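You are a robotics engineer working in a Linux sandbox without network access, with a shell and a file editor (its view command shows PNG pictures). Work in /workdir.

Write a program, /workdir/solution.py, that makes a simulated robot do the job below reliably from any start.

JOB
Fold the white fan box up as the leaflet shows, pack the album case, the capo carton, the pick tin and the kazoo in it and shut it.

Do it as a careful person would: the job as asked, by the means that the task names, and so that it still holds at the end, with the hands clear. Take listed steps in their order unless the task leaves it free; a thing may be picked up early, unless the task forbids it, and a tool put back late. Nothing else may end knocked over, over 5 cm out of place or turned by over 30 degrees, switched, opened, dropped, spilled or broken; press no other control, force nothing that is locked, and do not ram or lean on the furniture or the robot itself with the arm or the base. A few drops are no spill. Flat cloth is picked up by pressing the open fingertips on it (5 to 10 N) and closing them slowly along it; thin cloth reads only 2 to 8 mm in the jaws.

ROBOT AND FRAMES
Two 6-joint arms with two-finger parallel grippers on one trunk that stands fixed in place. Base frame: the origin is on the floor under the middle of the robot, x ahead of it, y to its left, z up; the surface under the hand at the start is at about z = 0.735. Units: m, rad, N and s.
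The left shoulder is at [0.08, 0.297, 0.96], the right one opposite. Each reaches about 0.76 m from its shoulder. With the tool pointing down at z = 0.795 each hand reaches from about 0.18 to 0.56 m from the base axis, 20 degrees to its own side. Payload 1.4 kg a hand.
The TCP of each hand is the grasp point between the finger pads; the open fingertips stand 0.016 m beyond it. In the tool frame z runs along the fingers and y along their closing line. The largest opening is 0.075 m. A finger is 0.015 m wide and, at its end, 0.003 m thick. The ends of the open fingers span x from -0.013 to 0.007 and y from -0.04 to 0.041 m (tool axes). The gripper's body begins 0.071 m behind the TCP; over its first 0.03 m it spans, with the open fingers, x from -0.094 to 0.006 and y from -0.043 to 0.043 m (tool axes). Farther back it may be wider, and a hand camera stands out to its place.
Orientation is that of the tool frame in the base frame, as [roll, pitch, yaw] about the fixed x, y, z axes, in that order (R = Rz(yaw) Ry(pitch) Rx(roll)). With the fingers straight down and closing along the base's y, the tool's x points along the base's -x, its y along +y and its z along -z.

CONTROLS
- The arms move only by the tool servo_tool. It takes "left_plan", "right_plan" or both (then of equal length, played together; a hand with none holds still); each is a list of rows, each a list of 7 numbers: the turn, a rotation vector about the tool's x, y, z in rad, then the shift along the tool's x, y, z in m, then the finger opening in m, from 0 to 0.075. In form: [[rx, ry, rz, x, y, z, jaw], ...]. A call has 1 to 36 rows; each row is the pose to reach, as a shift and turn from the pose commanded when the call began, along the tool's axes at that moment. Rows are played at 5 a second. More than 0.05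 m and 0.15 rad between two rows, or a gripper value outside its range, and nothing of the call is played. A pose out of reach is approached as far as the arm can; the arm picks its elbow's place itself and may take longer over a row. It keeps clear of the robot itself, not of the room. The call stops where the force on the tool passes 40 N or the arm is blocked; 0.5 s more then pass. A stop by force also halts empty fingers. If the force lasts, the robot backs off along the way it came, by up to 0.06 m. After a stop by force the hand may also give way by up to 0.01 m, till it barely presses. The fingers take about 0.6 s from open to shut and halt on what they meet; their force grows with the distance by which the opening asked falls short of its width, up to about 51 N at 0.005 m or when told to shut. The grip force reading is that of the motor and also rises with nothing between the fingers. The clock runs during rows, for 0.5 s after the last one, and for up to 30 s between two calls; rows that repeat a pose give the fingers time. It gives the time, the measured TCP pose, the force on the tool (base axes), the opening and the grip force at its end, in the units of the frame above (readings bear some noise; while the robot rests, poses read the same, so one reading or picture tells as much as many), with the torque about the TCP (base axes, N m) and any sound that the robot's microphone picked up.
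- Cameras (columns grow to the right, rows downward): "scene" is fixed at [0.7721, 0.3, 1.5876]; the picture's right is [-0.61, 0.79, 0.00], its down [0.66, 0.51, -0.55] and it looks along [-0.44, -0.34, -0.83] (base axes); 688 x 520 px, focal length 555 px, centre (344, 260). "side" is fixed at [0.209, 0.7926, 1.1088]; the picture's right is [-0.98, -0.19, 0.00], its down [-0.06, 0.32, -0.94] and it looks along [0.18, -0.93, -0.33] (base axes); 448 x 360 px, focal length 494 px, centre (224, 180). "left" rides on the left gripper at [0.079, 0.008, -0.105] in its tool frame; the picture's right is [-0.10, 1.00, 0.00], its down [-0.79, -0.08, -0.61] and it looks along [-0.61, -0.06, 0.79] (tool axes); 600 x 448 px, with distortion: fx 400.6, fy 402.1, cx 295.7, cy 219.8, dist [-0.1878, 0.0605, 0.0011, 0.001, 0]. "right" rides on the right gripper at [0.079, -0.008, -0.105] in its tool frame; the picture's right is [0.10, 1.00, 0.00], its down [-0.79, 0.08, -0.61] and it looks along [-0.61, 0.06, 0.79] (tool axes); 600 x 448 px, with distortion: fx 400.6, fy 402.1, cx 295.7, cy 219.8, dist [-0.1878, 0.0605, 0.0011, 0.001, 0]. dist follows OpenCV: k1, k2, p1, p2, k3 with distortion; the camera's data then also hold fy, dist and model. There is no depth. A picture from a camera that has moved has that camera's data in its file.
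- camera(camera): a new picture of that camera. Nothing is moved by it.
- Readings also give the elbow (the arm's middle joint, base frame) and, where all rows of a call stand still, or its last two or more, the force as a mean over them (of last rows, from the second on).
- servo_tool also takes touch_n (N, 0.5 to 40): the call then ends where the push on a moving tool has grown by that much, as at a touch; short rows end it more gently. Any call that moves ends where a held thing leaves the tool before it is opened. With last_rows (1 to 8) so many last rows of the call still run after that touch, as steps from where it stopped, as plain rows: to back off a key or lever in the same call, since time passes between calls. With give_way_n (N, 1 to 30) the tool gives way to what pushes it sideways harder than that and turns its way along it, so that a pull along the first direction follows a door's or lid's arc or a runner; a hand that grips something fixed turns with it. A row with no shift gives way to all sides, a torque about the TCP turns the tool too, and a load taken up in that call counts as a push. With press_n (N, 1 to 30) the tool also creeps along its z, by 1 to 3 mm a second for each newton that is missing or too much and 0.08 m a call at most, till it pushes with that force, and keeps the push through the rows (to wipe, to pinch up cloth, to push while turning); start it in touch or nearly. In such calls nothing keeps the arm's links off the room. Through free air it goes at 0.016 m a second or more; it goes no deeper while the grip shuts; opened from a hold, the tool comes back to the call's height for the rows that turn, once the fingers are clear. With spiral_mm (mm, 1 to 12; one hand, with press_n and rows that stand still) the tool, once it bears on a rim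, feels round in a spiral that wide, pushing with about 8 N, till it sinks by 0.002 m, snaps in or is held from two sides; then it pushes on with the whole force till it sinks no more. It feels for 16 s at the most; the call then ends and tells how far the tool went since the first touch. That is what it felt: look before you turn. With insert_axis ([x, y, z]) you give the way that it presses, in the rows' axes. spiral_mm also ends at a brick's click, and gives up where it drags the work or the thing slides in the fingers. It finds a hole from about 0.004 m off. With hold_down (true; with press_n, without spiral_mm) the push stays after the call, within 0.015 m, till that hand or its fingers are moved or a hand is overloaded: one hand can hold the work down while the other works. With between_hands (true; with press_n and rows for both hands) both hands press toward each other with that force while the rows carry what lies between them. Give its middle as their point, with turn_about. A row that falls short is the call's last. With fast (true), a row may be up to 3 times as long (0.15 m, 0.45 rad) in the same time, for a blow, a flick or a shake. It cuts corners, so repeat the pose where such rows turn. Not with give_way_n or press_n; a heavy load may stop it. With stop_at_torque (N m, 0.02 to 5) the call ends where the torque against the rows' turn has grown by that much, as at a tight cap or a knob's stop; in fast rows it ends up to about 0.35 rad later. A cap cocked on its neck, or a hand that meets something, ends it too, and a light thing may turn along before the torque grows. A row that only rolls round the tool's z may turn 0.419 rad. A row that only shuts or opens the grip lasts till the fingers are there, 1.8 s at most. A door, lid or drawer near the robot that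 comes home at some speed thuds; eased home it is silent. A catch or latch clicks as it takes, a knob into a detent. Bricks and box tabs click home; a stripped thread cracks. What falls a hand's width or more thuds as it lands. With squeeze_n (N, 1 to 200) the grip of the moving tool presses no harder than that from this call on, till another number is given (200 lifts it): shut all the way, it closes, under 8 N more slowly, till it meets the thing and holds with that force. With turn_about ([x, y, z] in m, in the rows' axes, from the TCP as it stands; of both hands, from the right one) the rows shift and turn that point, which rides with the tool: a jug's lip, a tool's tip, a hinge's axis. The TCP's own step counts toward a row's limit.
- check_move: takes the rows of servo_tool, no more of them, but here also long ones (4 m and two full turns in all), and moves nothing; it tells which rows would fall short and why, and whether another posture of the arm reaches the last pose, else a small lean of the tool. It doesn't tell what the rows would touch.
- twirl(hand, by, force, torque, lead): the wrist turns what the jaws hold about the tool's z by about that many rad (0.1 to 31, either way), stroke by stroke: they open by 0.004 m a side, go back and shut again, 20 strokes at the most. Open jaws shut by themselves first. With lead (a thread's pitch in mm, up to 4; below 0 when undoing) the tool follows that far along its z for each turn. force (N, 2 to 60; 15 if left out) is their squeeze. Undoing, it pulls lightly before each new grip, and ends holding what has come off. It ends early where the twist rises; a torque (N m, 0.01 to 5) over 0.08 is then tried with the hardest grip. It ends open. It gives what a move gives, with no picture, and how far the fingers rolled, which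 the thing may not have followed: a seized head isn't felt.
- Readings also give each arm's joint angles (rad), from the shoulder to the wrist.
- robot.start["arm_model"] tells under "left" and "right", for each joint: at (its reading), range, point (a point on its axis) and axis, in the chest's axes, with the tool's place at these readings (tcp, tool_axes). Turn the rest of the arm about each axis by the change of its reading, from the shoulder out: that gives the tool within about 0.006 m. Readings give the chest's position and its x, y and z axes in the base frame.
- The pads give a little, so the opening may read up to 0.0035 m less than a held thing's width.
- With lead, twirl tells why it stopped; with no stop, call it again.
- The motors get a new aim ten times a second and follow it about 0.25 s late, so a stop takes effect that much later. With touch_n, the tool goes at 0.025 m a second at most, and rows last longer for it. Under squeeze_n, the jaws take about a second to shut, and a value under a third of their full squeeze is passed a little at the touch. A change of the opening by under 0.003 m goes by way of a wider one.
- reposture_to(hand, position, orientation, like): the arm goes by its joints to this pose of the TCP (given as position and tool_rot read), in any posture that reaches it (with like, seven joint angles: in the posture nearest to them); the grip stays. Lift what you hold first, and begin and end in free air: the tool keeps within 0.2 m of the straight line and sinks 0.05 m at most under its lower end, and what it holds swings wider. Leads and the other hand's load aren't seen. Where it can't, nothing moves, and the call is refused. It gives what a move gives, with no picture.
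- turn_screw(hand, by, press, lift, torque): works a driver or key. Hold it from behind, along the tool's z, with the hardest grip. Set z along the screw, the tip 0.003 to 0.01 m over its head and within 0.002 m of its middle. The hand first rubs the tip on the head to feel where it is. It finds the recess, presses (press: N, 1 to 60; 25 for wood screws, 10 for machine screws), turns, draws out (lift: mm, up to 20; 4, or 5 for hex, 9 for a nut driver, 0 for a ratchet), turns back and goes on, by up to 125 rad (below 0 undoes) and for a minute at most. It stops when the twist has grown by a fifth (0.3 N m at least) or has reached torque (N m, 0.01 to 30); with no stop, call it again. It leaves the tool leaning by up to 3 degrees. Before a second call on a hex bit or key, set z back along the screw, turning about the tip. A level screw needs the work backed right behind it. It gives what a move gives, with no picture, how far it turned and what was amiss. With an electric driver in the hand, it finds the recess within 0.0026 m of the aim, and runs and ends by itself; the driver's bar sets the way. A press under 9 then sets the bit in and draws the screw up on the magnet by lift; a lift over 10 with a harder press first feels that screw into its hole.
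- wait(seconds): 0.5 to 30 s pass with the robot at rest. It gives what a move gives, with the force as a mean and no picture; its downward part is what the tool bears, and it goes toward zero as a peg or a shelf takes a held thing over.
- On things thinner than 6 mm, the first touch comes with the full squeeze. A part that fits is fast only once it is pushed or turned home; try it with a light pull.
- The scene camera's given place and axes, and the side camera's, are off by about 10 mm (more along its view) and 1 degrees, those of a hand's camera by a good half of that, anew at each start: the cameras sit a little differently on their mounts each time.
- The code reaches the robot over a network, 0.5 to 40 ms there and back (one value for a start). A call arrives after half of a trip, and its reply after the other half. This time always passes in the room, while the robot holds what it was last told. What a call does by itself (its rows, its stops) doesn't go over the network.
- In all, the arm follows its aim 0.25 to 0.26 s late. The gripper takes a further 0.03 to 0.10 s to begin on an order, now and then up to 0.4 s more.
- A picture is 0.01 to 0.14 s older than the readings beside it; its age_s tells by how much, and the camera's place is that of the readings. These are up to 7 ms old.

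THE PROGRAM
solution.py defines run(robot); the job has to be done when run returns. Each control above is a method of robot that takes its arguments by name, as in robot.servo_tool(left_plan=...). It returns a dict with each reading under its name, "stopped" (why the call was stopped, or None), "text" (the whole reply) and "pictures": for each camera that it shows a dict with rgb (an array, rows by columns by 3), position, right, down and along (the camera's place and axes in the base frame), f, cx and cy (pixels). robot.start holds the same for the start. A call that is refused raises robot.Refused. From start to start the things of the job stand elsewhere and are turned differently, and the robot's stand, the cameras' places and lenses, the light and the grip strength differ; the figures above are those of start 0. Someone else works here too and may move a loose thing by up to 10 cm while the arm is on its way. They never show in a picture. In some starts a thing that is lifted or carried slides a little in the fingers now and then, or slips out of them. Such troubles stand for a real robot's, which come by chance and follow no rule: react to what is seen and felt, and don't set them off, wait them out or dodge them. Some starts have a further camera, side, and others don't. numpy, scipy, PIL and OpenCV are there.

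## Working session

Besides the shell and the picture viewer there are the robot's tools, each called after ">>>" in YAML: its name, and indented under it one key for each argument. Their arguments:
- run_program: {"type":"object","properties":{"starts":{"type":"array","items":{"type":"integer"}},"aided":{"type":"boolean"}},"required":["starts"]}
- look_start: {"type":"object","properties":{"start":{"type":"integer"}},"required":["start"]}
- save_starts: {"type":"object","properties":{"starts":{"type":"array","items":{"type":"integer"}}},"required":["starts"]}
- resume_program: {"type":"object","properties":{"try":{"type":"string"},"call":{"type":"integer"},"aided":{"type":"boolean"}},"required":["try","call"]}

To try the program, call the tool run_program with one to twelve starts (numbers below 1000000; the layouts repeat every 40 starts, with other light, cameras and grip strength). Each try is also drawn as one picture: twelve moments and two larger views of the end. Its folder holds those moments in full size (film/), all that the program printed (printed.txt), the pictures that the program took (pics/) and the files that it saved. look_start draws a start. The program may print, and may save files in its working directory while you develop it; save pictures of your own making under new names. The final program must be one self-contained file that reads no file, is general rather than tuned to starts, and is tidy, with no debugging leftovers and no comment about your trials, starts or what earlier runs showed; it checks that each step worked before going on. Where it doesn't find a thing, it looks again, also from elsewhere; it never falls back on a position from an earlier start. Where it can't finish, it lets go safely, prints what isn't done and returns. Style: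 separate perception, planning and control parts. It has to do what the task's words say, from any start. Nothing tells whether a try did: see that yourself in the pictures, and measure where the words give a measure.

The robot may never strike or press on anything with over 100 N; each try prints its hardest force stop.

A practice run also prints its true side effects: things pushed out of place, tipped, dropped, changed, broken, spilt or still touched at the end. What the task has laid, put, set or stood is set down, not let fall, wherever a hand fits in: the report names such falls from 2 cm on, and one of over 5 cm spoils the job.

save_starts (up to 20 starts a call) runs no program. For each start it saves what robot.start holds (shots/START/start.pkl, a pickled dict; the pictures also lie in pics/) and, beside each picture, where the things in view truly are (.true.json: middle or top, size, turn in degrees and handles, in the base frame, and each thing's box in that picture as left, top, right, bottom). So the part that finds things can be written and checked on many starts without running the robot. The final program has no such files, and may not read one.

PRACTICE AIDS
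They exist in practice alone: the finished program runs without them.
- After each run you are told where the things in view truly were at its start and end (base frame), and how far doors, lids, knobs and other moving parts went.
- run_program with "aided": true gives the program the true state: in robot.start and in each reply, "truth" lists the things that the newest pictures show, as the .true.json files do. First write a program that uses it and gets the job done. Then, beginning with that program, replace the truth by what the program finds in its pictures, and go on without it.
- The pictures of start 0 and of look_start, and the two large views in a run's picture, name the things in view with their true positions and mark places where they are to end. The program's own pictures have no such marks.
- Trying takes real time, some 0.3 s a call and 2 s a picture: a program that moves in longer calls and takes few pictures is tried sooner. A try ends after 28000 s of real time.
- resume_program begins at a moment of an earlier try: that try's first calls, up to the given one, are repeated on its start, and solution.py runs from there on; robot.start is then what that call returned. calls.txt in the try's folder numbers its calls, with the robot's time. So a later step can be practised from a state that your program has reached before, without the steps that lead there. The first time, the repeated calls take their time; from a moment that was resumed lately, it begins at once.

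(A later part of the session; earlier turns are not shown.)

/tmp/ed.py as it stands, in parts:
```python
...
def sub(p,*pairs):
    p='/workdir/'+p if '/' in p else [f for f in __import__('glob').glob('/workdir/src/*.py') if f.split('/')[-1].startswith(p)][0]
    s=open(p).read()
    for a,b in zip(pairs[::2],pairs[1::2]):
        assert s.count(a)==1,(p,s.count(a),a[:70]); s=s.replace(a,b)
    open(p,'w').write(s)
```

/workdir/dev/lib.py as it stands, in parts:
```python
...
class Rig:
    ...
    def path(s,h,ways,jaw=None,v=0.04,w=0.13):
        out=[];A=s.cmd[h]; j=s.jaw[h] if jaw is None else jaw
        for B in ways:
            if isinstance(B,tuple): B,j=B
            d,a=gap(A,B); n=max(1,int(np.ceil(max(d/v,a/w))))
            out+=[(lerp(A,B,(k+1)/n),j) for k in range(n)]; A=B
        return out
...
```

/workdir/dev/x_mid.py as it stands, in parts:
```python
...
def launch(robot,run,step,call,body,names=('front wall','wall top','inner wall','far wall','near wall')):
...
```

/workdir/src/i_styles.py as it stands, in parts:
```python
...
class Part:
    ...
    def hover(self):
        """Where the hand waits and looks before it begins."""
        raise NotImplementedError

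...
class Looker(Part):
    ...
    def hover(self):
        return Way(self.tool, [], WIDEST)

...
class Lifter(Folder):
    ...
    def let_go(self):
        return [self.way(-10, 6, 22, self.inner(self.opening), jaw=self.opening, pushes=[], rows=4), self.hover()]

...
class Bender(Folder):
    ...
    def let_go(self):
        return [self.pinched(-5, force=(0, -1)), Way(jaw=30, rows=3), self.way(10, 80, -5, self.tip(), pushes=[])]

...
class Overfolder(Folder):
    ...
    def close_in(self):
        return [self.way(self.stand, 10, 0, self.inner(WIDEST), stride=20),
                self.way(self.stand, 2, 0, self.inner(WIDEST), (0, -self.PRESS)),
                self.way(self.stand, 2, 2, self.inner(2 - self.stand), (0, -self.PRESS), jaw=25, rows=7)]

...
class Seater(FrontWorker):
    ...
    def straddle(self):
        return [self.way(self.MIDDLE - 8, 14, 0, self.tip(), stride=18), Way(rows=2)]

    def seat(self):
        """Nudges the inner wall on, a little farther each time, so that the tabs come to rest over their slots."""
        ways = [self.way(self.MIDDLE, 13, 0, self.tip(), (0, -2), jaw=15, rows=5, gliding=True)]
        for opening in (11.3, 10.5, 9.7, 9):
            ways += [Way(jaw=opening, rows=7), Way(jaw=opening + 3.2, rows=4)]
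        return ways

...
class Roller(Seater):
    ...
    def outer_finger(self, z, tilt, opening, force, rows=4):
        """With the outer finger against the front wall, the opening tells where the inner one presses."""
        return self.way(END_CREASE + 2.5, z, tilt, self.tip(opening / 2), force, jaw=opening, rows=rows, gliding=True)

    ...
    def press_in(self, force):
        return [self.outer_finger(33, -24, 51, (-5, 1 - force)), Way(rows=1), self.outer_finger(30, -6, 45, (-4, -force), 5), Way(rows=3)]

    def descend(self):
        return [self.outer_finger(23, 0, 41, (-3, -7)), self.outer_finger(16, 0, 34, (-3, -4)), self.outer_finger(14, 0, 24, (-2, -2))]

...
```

```bash
cd /workdir; cat dev/harness.py dev/x_mid.py dev/ed.py dev/lc.py dev/rl.py
```

```text
"""development wrapper: logging, truth comparison, checkpoints"""
import sys,pickle,time,traceback,types,os,shutil,glob
import numpy as np
np.set_printoptions(precision=1,suppress=True,linewidth=200)
TN={'far wall':'left side','near wall':'right side','far front ear':'left front ear','far back ear':'left back ear','near front ear':'right front ear','near back ear':'right back ear','far wing':'left lid wing','near wing':'right lid wing','flap':'lid flap','front wall':'front wall','wall top':'wall top','inner wall':'inner wall','back wall':'back wall','lid':'lid'}
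SH={'far wall':'FS','near wall':'NS','far front ear':'ffe','far back ear':'fbe','near front ear':'nfe','near back ear':'nbe','far wing':'fw','near wing':'nw','flap':'F','front wall':'FW','wall top':'WT','inner wall':'IW','back wall':'BW','lid':'L','base':'T'}
def truth_state(th):
    b=th.get('white fan box')
    if not b: return None,{}
    yaw=(b['yaw'])%360-180; t=b.get('tilt',0); f={n:th['white fan box '+m]['now'] for n,m in TN.items() if 'now' in th.get('white fan box '+m,{})}
    f['base']=t if t>3 else 0
    if 'back wall' in f: f['back wall']-=f['base']
    back=81.5*(1-np.cos(np.radians(f['base'])))
    return np.array([b['centre'][0]*1e3-np.sin(np.radians(yaw))*back,b['centre'][1]*1e3+np.cos(np.radians(yaw))*back,yaw]),f
import builtins
TRACE=[]
def print(*a):
    if not TRACE: TRACE.append(open('trace.txt','w'))
    builtins.print(*a,file=TRACE[0],flush=True)
class Proxy:
    def __init__(s,robot): s.r=robot; s.start=robot.start; s.Refused=robot.Refused; s.n=0; s.th={}; s.calls=[]; s.note(robot.start)
    def note(s,r): s.th.update({t['name']:t for t in r.get('truth',[])}); s.now={t['name'] for t in r.get('truth',[])}
    def __getattr__(s,name):
        def call(**k):
            r=getattr(s.r,name)(**k); s.n+=1; s.note(r)
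            fr=[f'{f.name}:{f.lineno}' for f in traceback.extract_stack()[:-1] if f.filename.endswith(('m_job.py','n_pack.py'))][-1:]
            s.calls.append(dict(n=s.n,name=name,at=fr,r={a:b for a,b in r.items() if a not in('pictures','truth')},truth=truth_state(s.th),aim={h:s.job.rig.aimed(h).tool for h in('left','right')} if hasattr(s,'job') and 'job' in s.__dict__ else None,box=s.job.tracker.box if 'job' in s.__dict__ else None,belief=s.job.tracker.belief.mean.copy() if 'job' in s.__dict__ else None))
            for l in r.get('text','').split('\n'):
                if l.startswith(('stopped','heard')) or 'out of reach' in l: print(f'  [{s.n}]',fr,l[:150])
            return r
        return call
def launch(robot,resume=None,until=None,cheat=False,hook=None,verbose=0,patience=99,calls=9999):
    os.makedirs('src',exist_ok=True)
    for f in glob.glob('/workdir/src/*.py'): shutil.copy(f,'src')
    sys.path.insert(0,os.path.abspath('src')); sys.dont_write_bytecode=True
    import m_job as J
    P=Proxy(robot); looks=[]
    if resume:
        st=pickle.load(open(resume,'rb')); P.start=dict(robot.start,**st['readings']); P.start['pictures']={c:None for c in st['cams']}; P.n=st['n']; P.th=st['th']
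    job=J.Job(P); P.job=job
    if resume:
        job.tracker.__dict__.update(st['tracker']); job.rig.arms=st['arms']; job.planner.room=st['room']; job.planner.maps=st['maps'] if st.get('ver')==VER() else {}
        job.list_steps_order=st['order']; job.planner.stages={n:job.planner.stages[n] for n in (*[o for o in st['order'] if o in job.planner.stages],*job.planner.stages)}
        keep=dict(job.planner.stages); al={s[0]:s for s in job.list_steps()}; job.planner.stages=keep; job.steps=[al[n] for n in al if n not in st['done']]
        for k,v in st.get('extra',{}).items(): setattr(job,k,v)
    done=list(st['done']) if resume else []
    T=job.tracker; correct=T.correct
    def logged(views,doubts=()):
        before=pickle.dumps(T.__dict__ and {k:v for k,v in T.__dict__.items() if not callable(v)}); ok=correct(views,doubts); tb,tf=truth_state(P.th)
        looks.append(dict(n=P.n,tracker=before,views=[(v.camera,v.src) for v in views],doubts=doubts,truth=(tb,tf),ok=ok,th=dict(P.th)))
        f=T.folds; last=logged.__dict__.setdefault('last',{}); ch=[n for n in f if abs(f[n]-last.get(n,0))>4 or (n in tf and abs(f[n]-tf[n])>4 and abs(f[n]-tf[n]-last.get('e'+n,0))>2)]
        for n in ch: last[n]=f[n]; last['e'+n]=f[n]-tf.get(n,f[n])
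        e=T.belief['box']-tb if tb is not None else np.zeros(3); jump=np.abs(e-last.get('e',np.zeros(3)))*[1,1,2]; last['e']=e
        if ch or not ok or jump.max()>3 or verbose: print(f" [{P.n}] {'+'.join(v.camera[0]+v.camera[1]*(v.camera[0]=='s') for v in views)} {'' if ok else 'LOST '}box {T.belief['box'].round().astype(int)} e{e}",' '.join(f"{SH[n]}={f[n]:.0f}"+(f"/{tf[n]:.0f}" if n in tf else '') for n in ch))
        if cheat and tb is not None:
            for n in tf:
                if abs(f[n]-tf[n])>9: T.belief.reset(n,tf[n],3); print('   cheat',n)
        return ok
    T.correct=logged
    def view(camera):
        pic=P.camera(camera=camera)['pictures'][camera]; v=J.View(camera,pic,job.rig.readings); import cv2
        v.src=({k:(cv2.imencode('.png',np.asarray(x))[1] if k=='rgb' else x) for k,x in pic.items()},{k:x for k,x in job.rig.readings.items() if k not in('pictures','truth')}); return v
    job.rig.view=view
    insist=job.insist
    def step(name,skill,tries):
        pickle.dump(dict(tracker={k:v for k,v in T.__dict__.items() if not callable(v)},arms=job.rig.arms,room=job.planner.room,maps=job.planner.maps,ver=VER(),order=list(job.planner.stages),done=list(done),n=P.n,th=P.th,cams=job.fixed_cameras,readings={k:x for k,x in job.rig.readings.items() if k not in('pictures','truth')},extra={k:getattr(job,k) for k in('goods',) if hasattr(job,k)}),open(name.replace(' ','_')+'.pkl','wb'))
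        if name==until: raise SystemExit
        print(f'{name} @{P.n} t{job.rig.readings.get("time",0):.0f}')
        def tried(n):
            count.append(1)
            if len(count)>patience+{'wall':3,'wing':5,'flap':3}.get(n.split()[-1],0)*(n not in('front wall','back wall','inner wall')) or P.n>calls: print('impatient'); raise SystemExit
            try: return skill(n)
            except J.Interrupted as e: print('  interrupted:',str(e)[:60]); raise
        count=[]
        insist(name,tried,tries); done.append(name)
    job.insist=step
    carry=job.carry
    def carried(goal): print('  carry to',goal); carry(goal)
    job.carry=carried
    gr=job.get_ready
    def ready(task):
        parts=gr(task); d=' '.join(describe(p) for p in parts)
        if d!=ready.__dict__.get('d'): print('  ',d)
        ready.d=d; return parts
    job.get_ready=ready
    if hook: hook(job,J,P)
    try: job.work()
    except SystemExit: pass
    except Exception as e: m=('EXC',repr(e),[f'{f.name}:{f.lineno}' for f in traceback.extract_tb(e.__traceback__)][2:]); print(*m); builtins.print(*m)
    finally: pickle.dump(dict(looks=looks,calls=P.calls),open('log.pkl','wb')); print('end @',P.n)
def describe(p):
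    s=f'{type(p).__name__}-{p.hand[0]}'
    if hasattr(p,'stance'): return s+f'(f{p.stance.facing} l{p.stance.lean:.0f})'
    a=p.axes; return s+'(y%.0f %.0f %.0f)'%(np.degrees(np.arctan2(-a[0,1],a[1,1])),*np.degrees(np.arcsin(a[:2,2])))
def VER():
    import hashlib; return hashlib.md5(b''.join(open(f'/workdir/src/{n}.py','rb').read() for n in('i_styles','j_planner'))).hexdigest()
"""resume in the middle of a step: tracker from the step's checkpoint, box and folds from a log's truth"""
import harness,pickle,numpy as np
from harness import print,truth_state,SH
def launch(robot,run,step,call,body,names=('front wall','wall top','inner wall','far wall','near wall')):
  def hook(job,J,P):
    from m_job import inverse,apply,TIP_Z,Z,polar
    L=pickle.load(open(f'/workdir/runs/{run}/log.pkl','rb')); c=[c for c in L['calls'] if c['n']==call][0]
    job.rig.readings=robot.start; job.rig.arms={h:job.rig.resting(h,False) for h in('left','right')}; P.n=call
    P.th=[l for l in L['looks'] if l['n']<=call][-1]['th']; P.note(robot.start)
    job.tracker.belief.mean[:]=c['belief']; job.tracker.expect({n:(a,2) for n,a in c['truth'][1].items()})
    def go(tag,part,ways,squeeze=None):
        job.do((part,ways),squeeze=squeeze); tb,tf=truth_state(P.th); h=part.hand; t=inverse(job.tracker.box)@job.rig.measured(h)
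        a=np.cumsum([tf[n] for n in names[:3]]); tab=81.5+np.cos(np.radians(a))@[53,7,53.5]
        print(tag,apply(t,TIP_Z*Z).round(),'w%.1f g%.0f'%(job.rig.width(h),job.rig.grip_force(h)),'F',(np.array(job.rig.readings[h+'_contact_force'])@job.tracker.box[:3,:3]).round(),' '.join(f'{SH[n]}={tf[n]:.1f}' for n in names),'tab %.1f'%tab)
    def work(): body(job,J,go)
    job.work=work
  harness.launch(robot,resume=f'/workdir/runs/{run}/{step}.pkl',hook=hook)
import sys
def sub(p,*pairs):
    p='/workdir/'+p if '/' in p else [f for f in __import__('glob').glob('/workdir/src/*.py') if f.split('/')[-1].startswith(p)][0]
    s=open(p).read()
    for a,b in zip(pairs[::2],pairs[1::2]):
        assert s.count(a)==1,(p,s.count(a),a[:70]); s=s.replace(a,b)
    open(p,'w').write(s)
"""lc.py run from to : calls with truth; fingertip (reading-corrected, no flex) in the true box frame"""
import sys,pickle; sys.path[:0]=['/workdir/src','/workdir/dev']
from m_job import *
from harness import SH
np.set_printoptions(precision=0,suppress=True,linewidth=220)
L=pickle.load(open(f'/workdir/runs/{sys.argv[1]}/log.pkl','rb')); last={}; lp={}
for c in L['calls']:
    tb,tf=c['truth']; r=c['r']; ch={n:a for n,a in tf.items() if abs(a-last.get(n,0))>1.5}; last.update(ch)
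    if not int(sys.argv[2])<=c['n']<=int(sys.argv[3]) or c['name']=='camera': continue
    b=first_belief(); b.mean[:]=c['belief']; s=''
    for h in HANDS:
        t=true_posture(b,h,joints_for(h,tool_reading(r,h))).tool; tip=apply(inverse(c['box'])@t,TIP_Z*Z); aim=apply(inverse(c['box'])@c['aim'][h],TIP_Z*Z)
        k=(tuple(aim.round()),round(r[h+'_width'],3),tuple((tip/3).round()))
        if k!=lp.get(h): s+=f" {h[0].upper()} tip{tip} aim{aim} F{np.array(r[h+'_contact_force'])@c['box'][:3,:3]} w{r[h+'_width']*1e3:.1f} g{r[h+'_grip_force']:.0f}"
        lp[h]=k
    print(c['n'],''.join(c['at']),'t%.0f'%r['time'],s,'|',tb,'e',(place_of(c['box'])-tb).round(1) if tb is not None else '',' '.join(f'{SH[n]}={a:.0f}' for n,a in ch.items()),r.get('stopped') or '')
"""replay looks: rl.py run n [n...] ; draws truth-initialised fits (T=1) or own fits"""
import sys,pickle,os; sys.path[:0]=['/workdir/src','/workdir/dev']
from m_job import *
from mont import mont
from harness import SH
np.set_printoptions(precision=1,suppress=True,linewidth=200)
def load(run): return pickle.load(open(f'/workdir/runs/{run}/log.pkl','rb'))
def views_of(l): return [View(c,dict(pic,rgb=cv2.imdecode(pic['rgb'],-1)),r) for c,(pic,r) in l['views']]
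def tracker_of(l):
    T=Tracker(); T.__dict__.update(pickle.loads(l['tracker'])); return T
def draw(view,belief,matched=True):
    free=free_pixels(belief,view); e=unmasked(box_edges(view,camera_pose(belief,view),box_frame(belief),fold_angles(belief)),view,free)
    im=cv2.resize(view.rgb[:,:,::-1],None,fx=2,fy=2); im[cv2.resize(free,None,fx=2,fy=2)<.5,0]=140
    if len(e):
        o,k=nearest_steps(*edge_profiles(view,e,8,free),1.0); m=k/(1+(o/np.maximum(1,np.hypot(.5,.35*np.linalg.norm(e.gains,axis=1))))**2)**2
        for p,k,w in zip(e.pixels,m,e.kinds): cv2.circle(im,tuple((p*2+.5).round().astype(int)),2,(0,200,0) if k>.4 else (0,0,255) if w else (255,0,255),-1)
        if view.camera not in HANDS:
            c=(e.pixels.mean(0)*2).astype(int); x,y=np.clip(c-[400,300],0,[im.shape[1]-800,im.shape[0]-600]); im=im[y:y+600,x:x+800]
    return im
def err(b,l):
    tb,tf=l['truth']; f=fold_angles(b); return str(b['box']-tb)+' '+' '.join(f'{SH[n]}={f[n]:.0f}/{tf[n]:.0f}' for n in tf if abs(f[n]-tf[n])>4)
if __name__=='__main__':
    L=load(sys.argv[1]); ims=[]
    for n in sys.argv[2:]:
        l=[x for x in L['looks'] if x['n']==int(n)][0]; T=tracker_of(l); vs=views_of(l)
        if os.environ.get('T'):
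            for k,a in l['truth'][1].items(): T.belief.reset(k,a,1.5 if abs(a)>3 else .3)
            for v in vs:
                T.note_posture(v); b,odds,share=T.fit_box(T.belief,v); print(n,v.camera,'odds %.1f share %.2f'%(odds,share),err(b,l)); ims.append(draw(v,b))
        else:
            ok=T.correct(vs,l['doubts']); print(n,ok,err(T.belief,l)); ims+=[draw(v,T.belief) for v in vs]
    mont(ims,2 if len(ims)<5 else 3,800 if len(ims)<5 else 640)
```

```bash
cd /workdir; PYTHONPATH=dev python - <<'E'
from ed import sub
sub('i_','''    def seat(self):
        """Nudges the inner wall on, a little farther each time, so that the tabs come to rest over their slots."""
        ways = [self.way(self.MIDDLE, 13, 0, self.tip(), (0, -2), jaw=15, rows=5, gliding=True)]
        for opening in (11.3, 10.5, 9.7, 9):
            ways += [Way(jaw=opening, rows=7), Way(jaw=opening + 3.2, rows=4)]
        return ways
''','''    def close_in(self):
        return [self.way(self.MIDDLE, 8, 0, self.tip(), (0, -3), jaw=15, rows=6, gliding=True), Way(rows=3)]

    @staticmethod
    def nudge(opening):
        return [Way(jaw=opening, rows=7), Way(jaw=opening + 3.2, rows=4)]
''','return [self.hover(), self.seat()[0]]','return [self.hover(), self.close_in()[0]]')
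sub('m_','''                self.do((roller, roller.seat()))
''','''                self.seat_tabs(roller)
''','''            self.do((seater, seater.straddle() + seater.seat() + seater.let_go()))
''','''            self.do((seater, seater.straddle()))
            self.seat_tabs(seater)
            self.do((seater, seater.let_go()))
''','''    def lock_front(self, stage):''','''    def seat_tabs(self, seater):
        """Nudges the inner wall on, a little farther each time, until its tabs drop into their slots."""
        self.do((seater, seater.close_in()))
        for opening in (11.3, 10.5, 9.7, 9, 8):
            if "click" not in self.rig.heard:
                self.do((seater, seater.nudge(opening)))

    def lock_front(self, stage):''')
E
cat > solution.py <<'E'
import sys; sys.path.insert(0,'/workdir/dev'); import harness
def run(robot): harness.launch(robot, patience=2, resume='/workdir/runs/080_start0/inner_wall.pkl')
E
ls runs | tail -4; head -3 runs/080_start0/calls.txt
```

```text
079_start0
080_start0
081_start0
082_start0
1 1.7 s reposture_to
2 3.1 s reposture_to
3 3.2 s camera
```

>>> resume_program:
  try: "080_start0"
  call: 176
  aided: true

```text
start 0: the program ran to its end; ended at 639 s after 60 calls; force stops 0; side effects: none; picture: runs/083_start0/film.png
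truly, at the start (base frame, m): white fan box middle [0.335, -0.064, 0.736], turned -172.0 degrees; album case middle [0.357, 0.255, 0.754], turned -84.0 degrees; white fan box inside top [0.335, -0.066, 0.738], turned -172.0 degrees; capo carton middle [0.432, 0.265, 0.755], turned -81.0 degrees; pick tin middle [0.279, 0.245, 0.753], turned -87.0 degrees; kazoo middle [0.501, 0.274, 0.756], turned -86.0 degrees; white fan box right side middle [0.218, -0.081, 0.736], turned to 0.0 degrees (shut 90.0, open 0.0); white fan box front wall middle [0.32, 0.043, 0.736], turned to -0.0 degrees (shut 90.0, open 0.0); white fan box right front ear middle [0.203, 0.026, 0.736], turned to -0.0 degrees (shut 90.0, open 0.0); white fan box wall top middle [0.316, 0.073, 0.736], turned to -0.0 degrees (shut 90.0, open 0.0); white fan box inner wall middle [0.312, 0.102, 0.736], turned to 0.0 degrees (shut 90.0, open 0.0); white fan box right back ear middle [0.233, -0.187, 0.736], turned to 0.0 degrees (shut 90.0, open 0.0); white fan box back wall middle [0.35, -0.171, 0.736], turned to -0.0 degrees (shut 90.0, open 0.0); white fan box left side middle [0.452, -0.048, 0.736], turned to 0.0 degrees (shut 90.0, open 0.0); white fan box left front ear middle [0.437, 0.059, 0.736], turned to -0.0 degrees (shut 90.0, open 0.0); goods board middle [0.39, 0.259, 0.739], turned -82.0 degrees
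truly, at the end (base frame, m): white fan box middle [0.418, -0.086, 0.736], turned -170.0 degrees; album case middle [0.357, 0.255, 0.754], turned -84.0 degrees; white fan box inside top [0.419, -0.087, 0.738], turned -170.0 degrees; capo carton middle [0.432, 0.265, 0.755], turned -81.0 degrees; pick tin middle [0.279, 0.245, 0.753], turned -87.0 degrees; kazoo middle [0.501, 0.274, 0.756], turned -86.0 degrees; white fan box right lid wing middle [0.349, -0.315, 0.741], turned to 1.0 degrees (shut 90.0, open 0.0); goods board middle [0.39, 0.259, 0.739], turned -82.0 degrees; white fan box right back ear middle [0.364, -0.187, 0.768], turned to 66.2 degrees (shut 90.0, open 0.0); white fan box lid flap middle [0.472, -0.391, 0.743], turned to 1.0 degrees (shut 90.0, open 0.0); white fan box lid middle [0.455, -0.294, 0.74], turned to -0.9 degrees (shut 90.0, open 0.0); white fan box back wall middle [0.437, -0.192, 0.737], turned to 2.1 degrees (shut 90.0, open 0.0); white fan box right side middle [0.322, -0.102, 0.762], turned to 76.9 degrees (shut 90.0, open 0.0); white fan box left back ear middle [0.5, -0.154, 0.769], turned to 83.1 degrees (shut 90.0, open 0.0); white fan box left lid wing middle [0.561, -0.279, 0.74], turned to 0.7 degrees (shut 90.0, open 0.0); white fan box wall top middle [0.398, 0.029, 0.781], turned to 22.0 degrees (shut 90.0, open 0.0)
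truly, parts that move: white fan box right side turns from 90 (shut) to 0 (open) degrees: 0 at the start, 0 to 92.1 on the way, 76.9 at the end; white fan box front wall turns from 90 (shut) to 0 (open) degrees: -0 at the start, -0 to 88.9 on the way, 50.3 at the end; white fan box right front ear turns from 90 (shut) to 0 (open) degrees: -0 at the start, -0 to 89.6 on the way, 82.4 at the end; white fan box wall top turns from 90 (shut) to 0 (open) degrees: -0 at the start, -0 to 95 on the way, 22 at the end; white fan box inner wall turns from 90 (shut) to 0 (open) degrees: 0 at the start, 0 to 129.4 on the way, 78 at the end; white fan box right back ear turns from 90 (shut) to 0 (open) degrees: 0 at the start, 0 to 82.8 on the way, 66.2 at the end; white fan box back wall turns from 90 (shut) to 0 (open) degrees: -0 at the start, -1.4 to 18 on the way, 2.1 at the end; white fan box left side turns from 90 (shut) to 0 (open) degrees: 0 at the start, 0 to 91.9 on the way, 77.7 at the end
```

```bash
cd /workdir; R=$(ls runs | tail -1); cat runs/$R/trace.txt
```

```text
inner wall @176 t509
 [179] l+r box [ 398 -117   11] e[-1.8  4.   1.6] FW=13/12 WT=61/61 FS=76/75 ffe=80/80 fbe=83/84 NS=78/77 nfe=82/82 nbe=83/83
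   Roller-l(f-1 l18) WallHolder-r(f-1 l33)
 [182] l box [ 399 -116   12] e[-1.4  3.1  1.6] NS=78/83
  [198] ['roll_inner_wall:174'] stopped in row 1 (left hand): the held thing left the tool; the commanded pose is now the measured one
 [201] l+r LOST box [ 403 -114   12] e[ -6.6 -17.5   2.2] FW=91/50 WT=76/37 IW=102/73 FS=87/81 ffe=88/81 NS=88/80 nfe=88/82 nbe=83/66
 [204] sc+l+r box [407 -96  11] e[-2.8  1.   0.8] FW=48/50 WT=52/37 IW=61/73 FS=82/81 ffe=79/81 NS=80/80 nfe=83/82
 [211] l box [407 -94  11] e[-2.7  1.7  0.9] WT=48/37 NS=80/85
  [215] ['roll_inner_wall:166'] stopped in row 21 (left hand): the held thing left the tool; the commanded pose is now the measured one
 [228] l+r LOST box [410 -92  11] e[ -8.6 -23.3   0.3] T=0/22 FW=91/58 WT=76/6 IW=102/103 BW=-0/-10 FS=87/80 ffe=88/87 NS=88/80 nfe=88/89
 [231] sc+l+r LOST box [410 -92  11] e[ -8.6 -23.3   0.3] 
 [236] sc box [416 -87  11] e[-2.2 -0.7  0.6] FW=45/50 WT=47/22 IW=55/78 FS=79/78 ffe=79/80 NS=76/77 nfe=80/82 nbe=85/66
impatient
end @ 236
```

```bash
cd /workdir; python dev/lc.py 083_start0 180 201; echo; python dev/lc.py 081_start0 180 201; echo; python dev/lc.py 079_start0 150 210 | tail -18
```

```text
180 hold_near_wall:105 t516  L tip[ 15. 179.  93.] aim[ 15. 179.  93.] F[1. 0. 1.] w19.7 g0 R tip[-95. -33.  21.] aim[-95. -35.  21.] F[-1.  0.  0.] w2.2 g52 | [ 401. -119.   10.] e [-3.  2.  1.] NS=80 
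181 roll_inner_wall:150 t517  R tip[-95. -35.  19.] aim[-94. -35.  21.] F[-1.  2. 11.] w2.2 g50 | [ 400. -119.   10.] e [-2.  2.  1.] NS=83 
183 roll_inner_wall:160 t522  L tip[ 17. 118.  55.] aim[ 16. 125.  48.] F[-0.  2.  1.] w46.4 g0 R tip[-96. -34.  19.] aim[-95. -34.  21.] F[-2.  2. 12.] w2.2 g51 | [ 401. -119.   10.] e [-2.  3.  2.] FW=50 WT=68 
184 roll_inner_wall:161 t523  R tip[-92. -35.  19.] aim[-90. -35.  21.] F[-4.  1. 10.] w2.4 g51 | [ 402. -120.   11.] e [-3.  4.  1.] NS=92 nfe=88 FW=48 WT=70 IW=2 
185 roll_inner_wall:163 t526  L tip[16. 85. 51.] aim[16. 88. 49.] F[-1.  4.  2.] w50.2 g0 R tip[-91. -36.  19.] aim[-90. -35.  21.] F[-6. -0. 11.] w2.7 g51 | [ 402. -120.   11.] e [-3.  4.  1.] ffe=95 FW=71 WT=80 
186 roll_inner_wall:166 t533  L tip[13. 53. 39.] aim[16. 62. 34.] F[-2.  7. 11.] w49.1 g19 | [ 403. -121.   11.] e [-5.  5.  1.] FS=92 ffe=116 FW=89 WT=71 IW=34 
187 roll_inner_wall:166 t541  L tip[ 2. 56.  8.] aim[16. 62. 34.] F[-1.  2.  2.] w47.8 g1 R tip[-91. -36.  19.] aim[-91. -34.  21.] F[-5.  1. 10.] w2.7 g51 | [ 405. -121.   11.] e [-6.  4.  1.] FS=90 ffe=90 WT=94 IW=41 
188 roll_inner_wall:166 t543  L tip[ 2. 57.  5.] aim[16. 62. 34.] F[-0. -0.  1.] w44.8 g1 | [ 405. -120.   12.] e [-6.  3. -0.] IW=42 
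189 roll_inner_wall:168 t546  L tip[11. 64.  2.] aim[16. 72. 16.] F[ 2. -7.  0.] w35.9 g45 R tip[-87. -35.  19.] aim[-91. -34.  21.] F[-3.  2.  8.] w2.4 g51 | [ 407. -118.   12.] e [-8.  1. -0.] FS=88 WT=19 IW=122 
190 roll_inner_wall:170 t547  L tip[ 8. 64.  7.] aim[12. 71. 16.] F[ 1. -2.  1.] w35.4 g44 R tip[-92. -34.  20.] aim[-95. -34.  21.] F[-1.  0. -0.] w14.3 g0 | [ 407. -116.   11.] e [-4.  2.  1.] NS=88 
191 seat_tabs:179 t550  L tip[13. 80.  3.] aim[16. 78. 10.] F[-0. -0. -0.] w35.4 g43 | [ 408. -101.   11.] e [ -5. -14.   1.] nbe=80 
192 seat_tabs:182 t552  | [ 409. -101.   11.] e [ -6. -14.   1.] IW=124 
193 seat_tabs:182 t555  R tip[-91. -34.  20.] aim[-95. -34.  21.] F[-2. -0.  0.] w14.3 g0 | [ 409. -101.   11.] e [ -6. -14.   1.] WT=18 
194 seat_tabs:182 t558  | [ 409. -101.   11.] e [ -6. -14.   1.] nbe=78 
195 seat_tabs:182 t561  | [ 409. -100.   11.] e [ -6. -14.   1.] FS=89 nbe=76 WT=13 IW=128 
196 seat_tabs:182 t563  L tip[13. 81.  3.] aim[16. 78. 10.] F[-0. -0. -0.] w34.3 g48 | [ 409. -100.   11.] e [ -6. -14.   1.]  
197 roll_inner_wall:173 t566  L tip[16. 87. 83.] aim[16. 78. 92.] F[ 2. -3. -1.] w30.0 g0 R tip[-88. -29.  25.] aim[-95. -34.  21.] F[-1.  1.  2.] w12.2 g0 | [410. -85.   8.] e [ -6. -30.   4.] nbe=49 nw=2 FW=87 WT=43 IW=101 BW=-9 T=14 
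198 roll_inner_wall:174 t566  L tip[16. 86. 86.] aim[16. 78. 92.] F[-1.  1. -0.] w30.0 g0 R tip[-90. -30.  23.] aim[-93. -35.  95.] F[ 1.  0. -1.] w17.0 g0 | [408. -97.  10.] e [ -5. -18.   2.] FS=82 NS=82 ffe=82 nfe=82 nbe=66 FW=50 WT=37 IW=74 BW=0 T=0 stopped in row 1 (left hand): the held thing left the tool; the commanded pose is now the measured one
199 roll_inner_wall:174 t569  L tip[17. 83. 91.] aim[16. 78. 92.] F[ 0. -0. -2.] w30.0 g0 R tip[-91. -38.  92.] aim[-93. -35.  95.] F[-0.  1. -1.] w45.1 g0 | [410. -97.  10.] e [ -7. -18.   2.]  

180 hold_near_wall:105 t516  L tip[ 15. 179.  92.] aim[ 15. 179.  93.] F[1. 0. 0.] w19.7 g0 R tip[-94. -34.  20.] aim[-95. -35.  21.] F[-1.  0.  1.] w2.2 g51 | [ 401. -119.   10.] e [-3.  2.  0.] NS=80 
181 roll_inner_wall:150 t517  R tip[-95. -35.  19.] aim[-94. -35.  21.] F[-1.  2.  8.] w2.2 g51 | [ 401. -119.   10.] e [-3.  2.  0.] NS=83 
183 roll_inner_wall:160 t522  L tip[ 17. 119.  55.] aim[ 16. 125.  48.] F[-0.  2. -0.] w46.2 g0 R tip[-97. -35.  19.] aim[-95. -35.  21.] F[-0.  3.  8.] w2.2 g52 | [ 401. -120.   10.] e [-2.  4.  1.] FW=50 WT=67 
184 roll_inner_wall:161 t523  L tip[ 17. 118.  55.] aim[ 16. 125.  48.] F[-0.  2.  0.] w46.2 g0 R tip[-93. -36.  19.] aim[-90. -35.  21.] F[-6.  1. 11.] w2.7 g51 | [ 402. -120.   11.] e [-3.  4.  0.] NS=92 nfe=89 FW=48 WT=69 
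185 roll_inner_wall:163 t526  L tip[16. 85. 51.] aim[16. 88. 49.] F[-0.  3.  3.] w50.2 g0 | [ 402. -120.   11.] e [-3.  4.  0.] ffe=94 FW=72 WT=79 IW=2 
186 roll_inner_wall:166 t533  L tip[13. 53. 36.] aim[16. 62. 34.] F[-2.  6.  9.] w47.8 g13 R tip[-92. -37.  19.] aim[-91. -35.  21.] F[-5. -0. 10.] w2.7 g51 | [ 403. -121.   11.] e [-3.  5.  0.] FS=92 ffe=112 FW=90 WT=60 IW=50 
187 roll_inner_wall:168 t536  L tip[19. 68. 24.] aim[16. 72. 16.] F[ 0.  1. -0.] w24.6 g3 R tip[-89. -36.  20.] aim[-91. -35.  21.] F[-1. -0.  3.] w2.4 g51 | [ 406. -119.   12.] e [-6.  3. -1.] FS=88 ffe=90 WT=78 IW=77 stopped in row 12 (left hand): the held thing left the tool; the commanded pose is now the measured one
188 roll_inner_wall:168 t537  L tip[18. 67. 24.] aim[16. 72. 16.] F[1. 1. 2.] w24.6 g4 R tip[-89. -37.  18.] aim[-91. -35.  21.] F[-3. -2.  9.] w2.4 g51 | [ 406. -119.   12.] e [-6.  3. -1.]  
189 roll_inner_wall:170 t538  L tip[16. 62. 24.] aim[12. 72. 16.] F[ 1. -1.  1.] w24.3 g2 R tip[-96. -34.  20.] aim[-95. -33.  21.] F[-1.  0.  0.] w14.3 g0 | [ 407. -125.   11.] e [-3.  9.  1.] NS=88 FW=88 WT=82 IW=72 
190 roll_inner_wall:171 t545  L tip[16. 73. 21.] aim[16. 78. 15.] F[ 2. -1. -1.] w12.7 g0 | [ 408. -121.   10.] e [-4.  5.  2.] WT=70 IW=109 stopped in row 30 (left hand): the held thing left the tool; the commanded pose is now the measured one
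191 roll_inner_wall:171 t549  L tip[16. 77. 18.] aim[16. 78. 15.] F[-1. -1.  1.] w12.7 g0 | [ 408. -119.   10.] e [-4.  3.  2.] FW=90 
192 roll_inner_wall:173 t551  L tip[18. 79. 89.] aim[16. 78. 92.] F[-2.  3. -2.] w29.7 g0 | [ 408. -119.   10.] e [-4.  3.  2.]  
193 roll_inner_wall:174 t553  R tip[-93. -36.  94.] aim[-93. -35.  95.] F[ 0.  0. -1.] w45.4 g0 | [ 408. -119.   10.] e [-4.  3.  2.]  
196 lock_front:189 t558  L tip[18. 79. 91.] aim[14. 79. 92.] F[ 1. -0. -1.] w29.7 g0 R tip[-189. -241.  248.] aim[-188. -241.  249.] F[ 1. -0. -1.] w45.4 g0 | [ 408. -119.   10.] e [-2.  3.  2.]  
197 lock_front:189 t559  L tip[  7.  78. 107.] aim[  6.  77. 112.] F[ 0.  0. -1.] w1.6 g0 | [ 408. -119.   10.] e [-2.  3.  2.]  
201 lock_front:190 t565  L tip[  4.  76. 112.] aim[  6.  77. 112.] F[-0.  1. -2.] w1.6 g0 R tip[-186. -241.  248.] aim[-186. -241.  249.] F[-1.  0.  0.] w45.4 g0 | [ 408. -119.   10.] e [-2.  2.  1.]  

171 hold_near_wall:103 t465  L tip[ 15. 197.  94.] aim[ 15. 195.  93.] F[ 1. -1. -0.] w59.7 g0 R tip[-96. -35.  21.] aim[-96. -35.  22.] F[-1.  0.  1.] w2.2 g51 | [ 422. -144.    4.] e [-3.  3.  2.]  
172 roll_inner_wall:148 t466  R tip[-96. -37.  20.] aim[-95. -35.  22.] F[-0.  0.  9.] w2.2 g51 | [ 422. -144.    4.] e [-3.  3.  2.] NS=81 
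174 roll_inner_wall:159 t470  L tip[ 16. 118.  63.] aim[ 16. 121.  62.] F[-1.  1. -0.] w59.7 g0 R tip[-97. -38.  20.] aim[-95. -36.  22.] F[-1.  0.  9.] w2.2 g51 | [ 422. -144.    4.] e [-2.  4.  1.] FW=46 WT=76 IW=2 
175 roll_inner_wall:160 t472  R tip[-94. -37.  19.] aim[-90. -35.  22.] F[-7. -1. 11.] w2.7 g51 | [ 422. -144.    4.] e [-2.  4.  1.] NS=92 nfe=88 
176 roll_inner_wall:161 t475  L tip[14. 78. 53.] aim[16. 77. 55.] F[-0.  3.  3.] w59.7 g0 | [ 423. -144.    4.] e [-3.  4.  1.] FS=70 ffe=108 FW=72 WT=83 
177 roll_inner_wall:164 t480  L tip[16. 53. 49.] aim[16. 62. 40.] F[-2.  6. 12.] w44.8 g0 R tip[-88. -39.  19.] aim[-85. -37.  22.] F[-6. -3. 11.] w2.7 g50 | [ 423. -144.    4.] e [-9.  7.  3.] FS=88 ffe=138 FW=88 WT=79 IW=16 
178 roll_inner_wall:164 t488  L tip[ 7. 53. 11.] aim[16. 62. 40.] F[0. 3. 4.] w44.3 g3 R tip[-88. -38.  19.] aim[-86. -37.  22.] F[-6. -2. 11.] w2.7 g51 | [ 424. -144.    4.] e [-9.  7.  3.] FS=90 ffe=90 WT=97 IW=39 
179 roll_inner_wall:166 t491  L tip[12. 64.  2.] aim[16. 72. 16.] F[ 2. -3. -3.] w25.9 g23 | [ 424. -144.    4.] e [-9.  7.  3.] WT=95 IW=65 
180 roll_inner_wall:168 t493  L tip[12. 64.  5.] aim[15. 71. 16.] F[0. 0. 0.] w24.8 g8 R tip[-88. -35.  21.] aim[-87. -37.  22.] F[-1.  0.  1.] w14.6 g0 | [ 427. -142.    5.] e [-11.   6.   2.] WT=91 IW=71 
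181 roll_inner_wall:169 t494  L tip[11. 79.  6.] aim[16. 78. 15.] F[ 2. -2. -0.] w13.2 g4 | [ 425. -134.    6.] e [-9. -2.  1.] NS=88 FW=90 WT=75 IW=104 stopped in row 7 (left hand): the held thing left the tool; the commanded pose is now the measured one
182 roll_inner_wall:169 t501  L tip[11. 82.  5.] aim[16. 78. 15.] F[-1.  2. -0.] w13.0 g0 R tip[-89. -36.  21.] aim[-87. -37.  22.] F[-0.  0. -0.] w14.6 g0 | [ 424. -134.    6.] e [-8. -2.  1.] WT=82 IW=97 stopped in row 28 (left hand): the held thing left the tool; the commanded pose is now the measured one
183 roll_inner_wall:169 t505  L tip[11. 83.  6.] aim[16. 78. 15.] F[-0. -1. -2.] w12.4 g0 | [ 424. -133.    6.] e [-8. -3.  1.] nbe=78 
184 roll_inner_wall:171 t507  L tip[17. 80. 92.] aim[16. 78. 92.] F[-1.  1. -2.] w30.5 g0 | [ 424. -133.    6.] e [-8. -3.  1.]  
185 roll_inner_wall:172 t509  R tip[-94. -30.  95.] aim[-93. -35.  95.] F[ 0. -0. -1.] w44.6 g0 | [ 424. -133.    6.] e [-8. -3.  1.]  
188 lock_front:182 t514  L tip[15. 77. 92.] aim[14. 76. 91.] F[ 0. -0. -1.] w30.5 g0 R tip[-177. -236.  250.] aim[-175. -237.  249.] F[-1.  0. -1.] w44.6 g0 | [ 424. -133.    6.] e [-7. -1.  0.]  
189 lock_front:182 t515  L tip[  7.  75. 115.] aim[  6.  77. 112.] F[ 3. -4.  0.] w3.0 g0 | [ 424. -133.    6.] e [-7. -1.  0.]  
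191 lock_front:185 t519  L tip[-2. 85. 46.] aim[ 6. 77. 58.] F[-1. -0. 26.] w2.7 g0 | [ 424. -133.    6.] e [-7. -1.  1.] WT=85 IW=95 
192 lock_front:186 t522  L tip[  8.  76. 112.] aim[  6.  77. 112.] F[-2.  0. -1.] w3.0 g0 R tip[-178. -236.  251.] aim[-175. -237.  249.] F[ 0.  1. -1.] w44.6 g0 | [ 424. -133.    6.] e [-7. -1.  1.]  
```

```bash
cd /workdir; PYTHONPATH=dev python - <<'E'
from ed import sub
sub('i_','''        return [self.outer_finger(33, -24, 51, (-5, 1 - force)), Way(rows=1), self.outer_finger(30, -6, 45, (-4, -force), 5), Way(rows=3)]
''','''        """The hand stays tilted, so that the table stops it before the inner finger slides off the wall's edge."""
        return [self.outer_finger(26, -33, 54, (-5, 1 - force)), self.outer_finger(9, -31, 52, (-3.5, -force), 5), Way(rows=3)]
''','''        return [self.outer_finger(23, 0, 41, (-3, -7)), self.outer_finger(16, 0, 34, (-3, -4)), self.outer_finger(14, 0, 24, (-2, -2))]
''','''        return [self.outer_finger(7, -26, 41, (-3, -7)), self.outer_finger(10, -15, 32, (-3, -4)),
                self.outer_finger(12, -5, 24, (-2, -2))]
''','self.press_in(10)[2], self.descend()[-1], self.let_go()[-1]]','self.press_in(10)[1],\n                self.descend()[-1], self.let_go()[-1]]')
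sub('m_','roller.tip(-22))[1] < 40','roller.tip(-26))[1] < 40','for force in (10, 12, 14, 16):','for force in (12, 14, 16, 18):')
E
```

```text
(no output)
```

>>> resume_program:
  try: "080_start0"
  call: 176
  aided: true

```text
start 0: the program ran to its end; ended at 724 s after 96 calls; force stops 1, the hardest at 56 N; side effects: fan box lid is still touched; fan box right dust is still touched; picture: runs/084_start0/film.png
truly, at the start (base frame, m): white fan box middle [0.335, -0.064, 0.736], turned -172.0 degrees; album case middle [0.357, 0.255, 0.754], turned -84.0 degrees; white fan box inside top [0.335, -0.066, 0.738], turned -172.0 degrees; capo carton middle [0.432, 0.265, 0.755], turned -81.0 degrees; pick tin middle [0.279, 0.245, 0.753], turned -87.0 degrees; kazoo middle [0.501, 0.274, 0.756], turned -86.0 degrees; white fan box right side middle [0.218, -0.081, 0.736], turned to 0.0 degrees (shut 90.0, open 0.0); white fan box front wall middle [0.32, 0.043, 0.736], turned to -0.0 degrees (shut 90.0, open 0.0); white fan box right front ear middle [0.203, 0.026, 0.736], turned to -0.0 degrees (shut 90.0, open 0.0); white fan box wall top middle [0.316, 0.073, 0.736], turned to -0.0 degrees (shut 90.0, open 0.0); white fan box inner wall middle [0.312, 0.102, 0.736], turned to 0.0 degrees (shut 90.0, open 0.0); white fan box right back ear middle [0.233, -0.187, 0.736], turned to 0.0 degrees (shut 90.0, open 0.0); white fan box back wall middle [0.35, -0.171, 0.736], turned to -0.0 degrees (shut 90.0, open 0.0); white fan box left side middle [0.452, -0.048, 0.736], turned to 0.0 degrees (shut 90.0, open 0.0); white fan box left front ear middle [0.437, 0.059, 0.736], turned to -0.0 degrees (shut 90.0, open 0.0); goods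 board middle [0.39, 0.259, 0.739], turned -82.0 degrees
truly, at the end (base frame, m): white fan box middle [0.438, -0.176, 0.777], turned -163.0 degrees; album case middle [0.357, 0.255, 0.754], turned -84.0 degrees; white fan box inside top [0.439, -0.178, 0.778], turned -163.0 degrees; capo carton middle [0.432, 0.265, 0.755], turned -81.0 degrees; pick tin middle [0.279, 0.245, 0.753], turned -87.0 degrees; kazoo middle [0.501, 0.274, 0.756], turned -86.0 degrees; white fan box right lid wing middle [0.417, -0.395, 0.757], turned to 99.5 degrees (shut 90.0, open 0.0); white fan box lid middle [0.496, -0.368, 0.736], turned to 0.0 degrees (shut 90.0, open 0.0); white fan box lid flap middle [0.525, -0.462, 0.737], turned to 0.6 degrees (shut 90.0, open 0.0); white fan box right back ear middle [0.402, -0.275, 0.76], turned to 83.0 degrees (shut 90.0, open 0.0); white fan box back wall middle [0.466, -0.269, 0.736], turned to 29.9 degrees (shut 90.0, open 0.0); white fan box left lid wing middle [0.6, -0.339, 0.737], turned to 0.8 degrees (shut 90.0, open 0.0); white fan box left back ear middle [0.523, -0.238, 0.76], turned to 83.1 degrees (shut 90.0, open 0.0); white fan box right side middle [0.354, -0.215, 0.8], turned to 88.8 degrees (shut 90.0, open 0.0); white fan box left side middle [0.53, -0.162, 0.8], turned to 88.8 degrees (shut 90.0, open 0.0); white fan box right front ear middle [0.362, -0.142, 0.84], turned to 89.6 degrees (shut 90.0, open 0.0)
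truly, parts that move: white fan box right side turns from 90 (shut) to 0 (open) degrees: 0 at the start, 0 to 92 on the way, 88.8 at the end; white fan box front wall turns from 90 (shut) to 0 (open) degrees: -0 at the start, -0 to 90.5 on the way, 89.5 at the end; white fan box right front ear turns from 90 (shut) to 0 (open) degrees: -0 at the start, -0 to 90.3 on the way, 89.6 at the end; white fan box wall top turns from 90 (shut) to 0 (open) degrees: -0 at the start, -0 to 89 on the way, 81.5 at the end; white fan box inner wall turns from 90 (shut) to 0 (open) degrees: 0 at the start, 0 to 108.3 on the way, 97.7 at the end; white fan box right back ear turns from 90 (shut) to 0 (open) degrees: 0 at the start, 0 to 89.3 on the way, 83 at the end; white fan box back wall turns from 90 (shut) to 0 (open) degrees: -0 at the start, -0.1 to 85.5 on the way, 29.9 at the end; white fan box left side turns from 90 (shut) to 0 (open) degrees: 0 at the start, 0 to 91.5 on the way, 88.8 at the end
EXC Refused('it found no way there; nothing moved') ['step:75', 'insist:272', 'tried:72', 'stand_panel_up:79', 'make_room:241', 'carried:78', 'carry:209', 'hover:77', 'go_to:72', 'move:115', 'commands:86', 'reposture:79', 'call:25', 'call:67', '_answer:53']
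```

```bash
cd /workdir; R=$(ls runs | tail -1); cat runs/$R/trace.txt; python dev/lc.py $R 185 196
```

```text
inner wall @176 t509
 [179] l+r box [ 398 -117   11] e[-1.8  4.   1.6] FW=13/12 WT=61/61 FS=76/75 ffe=80/80 fbe=83/84 NS=78/77 nfe=82/82 nbe=83/83
   Roller-l(f-1 l18) WallHolder-r(f-1 l33)
 [182] l box [ 399 -116   11] e[-1.2  3.   1.3] NS=78/83
  [186] ['roll_inner_wall:166'] stopped in row 20 (left hand): the held thing left the tool; the commanded pose is now the measured one
  [192] ['seat_tabs:182'] stopped in row 2 (left hand): the held thing left the tool; the commanded pose is now the measured one
  [195] ['seat_tabs:182'] heard: click, click
  [195] ['seat_tabs:182'] stopped in row 4 (left hand): the held thing left the tool; the commanded pose is now the measured one
 [200] l+r box [ 405 -117   11] e[-6.5  0.7  1.2] FW=90/90 WT=74/81 IW=104/98 FS=86/89 ffe=88/90 NS=89/89 nfe=88/90
back wall @200 t558
 [204] l+r box [ 403 -116   11] e[-7.7  1.8  1.4] WT=83/81 IW=96/98 ffe=85/90
   Tilter-l(f-1 l18) Presser-r(y31 14 33)
 [211] sc+r box [ 409 -116   11] e[-2.1  1.9  0.7] T=37/37
near wing @211 t587
   Lifter-r(f-1 l0)
 [222] r LOST box [ 409 -117   11] e[-5.1 -8.9 -6.2] nw=12/3
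 [224] sc+r box [ 412 -106   17] e[-2.2  1.4  0.4] FS=90/89 nw=0/3
  carry to [ 420. -170.   10.]
 [226] r LOST box [ 412 -106   17] e[-2.2  1.4  0.4] 
 [228] sc+r box [ 412 -106   17] e[-2.1  1.5  0.4] ffe=82/90
 [232] r LOST box [ 420 -172   10] e[-3.1 -1.7  0.1] 
 [234] sc+r box [ 422 -168   10] e[-1.5  2.4  0.5] 
   Lifter-r(f-1 l-10)
 [242] r box [ 424 -162   16] e[-0.9  0.2  0.5] T=33/33 nw=12/12
 [248] r box [ 424 -162   16] e[-0.2 -0.2  0.7] nw=26/26
 [252] r box [ 424 -162   16] e[-1.3  0.3  1. ] nw=37/36
   Bender-r(f1 l10)
 [260] r box [ 423 -163   16] e[-1.5 -0.5  1.1] nw=66/67
 [262] r LOST box [ 423 -163   16] e[-1.5 -0.5  1.1] 
   Overfolder-r(f-1 l-10)
  [267] ['overfold:69'] stopped in row 26 (right hand): the force on the tool passed its limit at 56 N (the readings are from after the stop); the commanded pose is now the m
  interrupted: stopped in row 26 (right hand): the force on the tool passed
  [268] ['insist:276'] right hand out of reach, approached as far as the arm can: row 10 (row 10: joint 4 at its end (1 is at the shoulder); short by 0.023 m and 0.017 rad)
 [271] sc+l+r box [ 433 -165   18] e[-1.7  0.9  0.7] nw=101/100
  carry to [ 420. -170.   10.]
EXC Refused('it found no way there; nothing moved') ['step:75', 'insist:272', 'tried:72', 'stand_panel_up:79', 'make_room:241', 'carried:78', 'carry:209', 'hover:77', 'go_to:72', 'move:115', 'commands:86', 'reposture:79', 'call:25', 'call:67', '_answer:53']
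end @ 271
185 roll_inner_wall:163 t526  L tip[16. 85. 51.] aim[16. 88. 49.] F[-1.  4.  2.] w50.2 g0 R tip[-91. -36.  18.] aim[-90. -35.  21.] F[-5.  1.  8.] w2.7 g51 | [ 403. -119.   11.] e [-4.  3.  0.] ffe=95 FW=73 WT=78 
186 roll_inner_wall:166 t531  L tip[17. 57. 34.] aim[16. 63. 24.] F[-0. -0.  3.] w52.9 g6 R tip[-88. -36.  19.] aim[-90. -35.  21.] F[-2. -2.  1.] w2.4 g51 | [ 406. -120.   11.] e [-7.  4.  0.] FS=92 ffe=111 FW=88 IW=27 stopped in row 20 (left hand): the held thing left the tool; the commanded pose is now the measured one
187 roll_inner_wall:166 t532  L tip[15. 57. 30.] aim[16. 63. 24.] F[-1.  8. 14.] w52.4 g3 R tip[-89. -38.  18.] aim[-90. -35.  21.] F[-3.  1. 10.] w2.4 g51 | [ 406. -120.   11.] e [-7.  4.  0.]  
188 roll_inner_wall:166 t536  L tip[ 1. 62. 11.] aim[16. 63. 24.] F[ 0.  2. 10.] w52.4 g1 R tip[-92. -35.  18.] aim[-93. -32.  21.] F[-4.  0.  9.] w2.4 g51 | [ 406. -120.   11.] e [-3.  2.  0.] FS=90 ffe=89 FW=86 WT=86 IW=45 
189 roll_inner_wall:168 t540  L tip[ 4. 68.  4.] aim[16. 72. 15.] F[-3.  2. -0.] w27.0 g1 R tip[-91. -35.  18.] aim[-93. -32.  21.] F[-4.  1. 10.] w2.4 g51 | [ 407. -120.   11.] e [-4.  2.  0.] FW=89 IW=74 
190 roll_inner_wall:170 t542  L tip[ 6. 65.  6.] aim[15. 72. 15.] F[-0.  2.  0.] w23.0 g8 R tip[-94. -33.  20.] aim[-94. -33.  21.] F[-1.  0.  0.] w14.3 g0 | [ 410. -123.   11.] e [-7.  6.  0.] NS=89 WT=89 
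191 seat_tabs:179 t544  L tip[ 9. 67.  8.] aim[16. 78. 10.] F[-2.  2.  3.] w17.8 g28 | [ 412. -125.   10.] e [-9.  8.  1.] WT=79 IW=90 
192 seat_tabs:182 t545  L tip[10. 69.  7.] aim[16. 78. 10.] F[ 1. -2. -0.] w14.3 g0 | [ 413. -125.   10.] e [-10.   8.   1.] WT=70 IW=108 stopped in row 2 (left hand): the held thing left the tool; the commanded pose is now the measured one
193 seat_tabs:182 t548  L tip[10. 79.  1.] aim[16. 78. 10.] F[-1.  2.  1.] w14.3 g0 | [ 411. -118.   10.] e [-8.  0.  1.]  
194 seat_tabs:182 t550  L tip[10. 80.  1.] aim[16. 78. 10.] F[-0.  2.  2.] w13.2 g0 | [ 410. -116.   10.] e [-7. -2.  1.] WT=79 IW=100 
195 seat_tabs:182 t552  L tip[11. 79.  1.] aim[16. 78. 10.] F[-1.  2.  1.] w8.9 g19 | [ 411. -117.   10.] e [-8. -0.  1.]  stopped in row 4 (left hand): the held thing left the tool; the commanded pose is now the measured one
196 seat_tabs:182 t554  L tip[10. 80.  1.] aim[16. 78. 10.] F[ 1. -0.  3.] w13.0 g0 | [ 411. -117.   10.] e [-8. -0.  1.] WT=82 IW=98 
```

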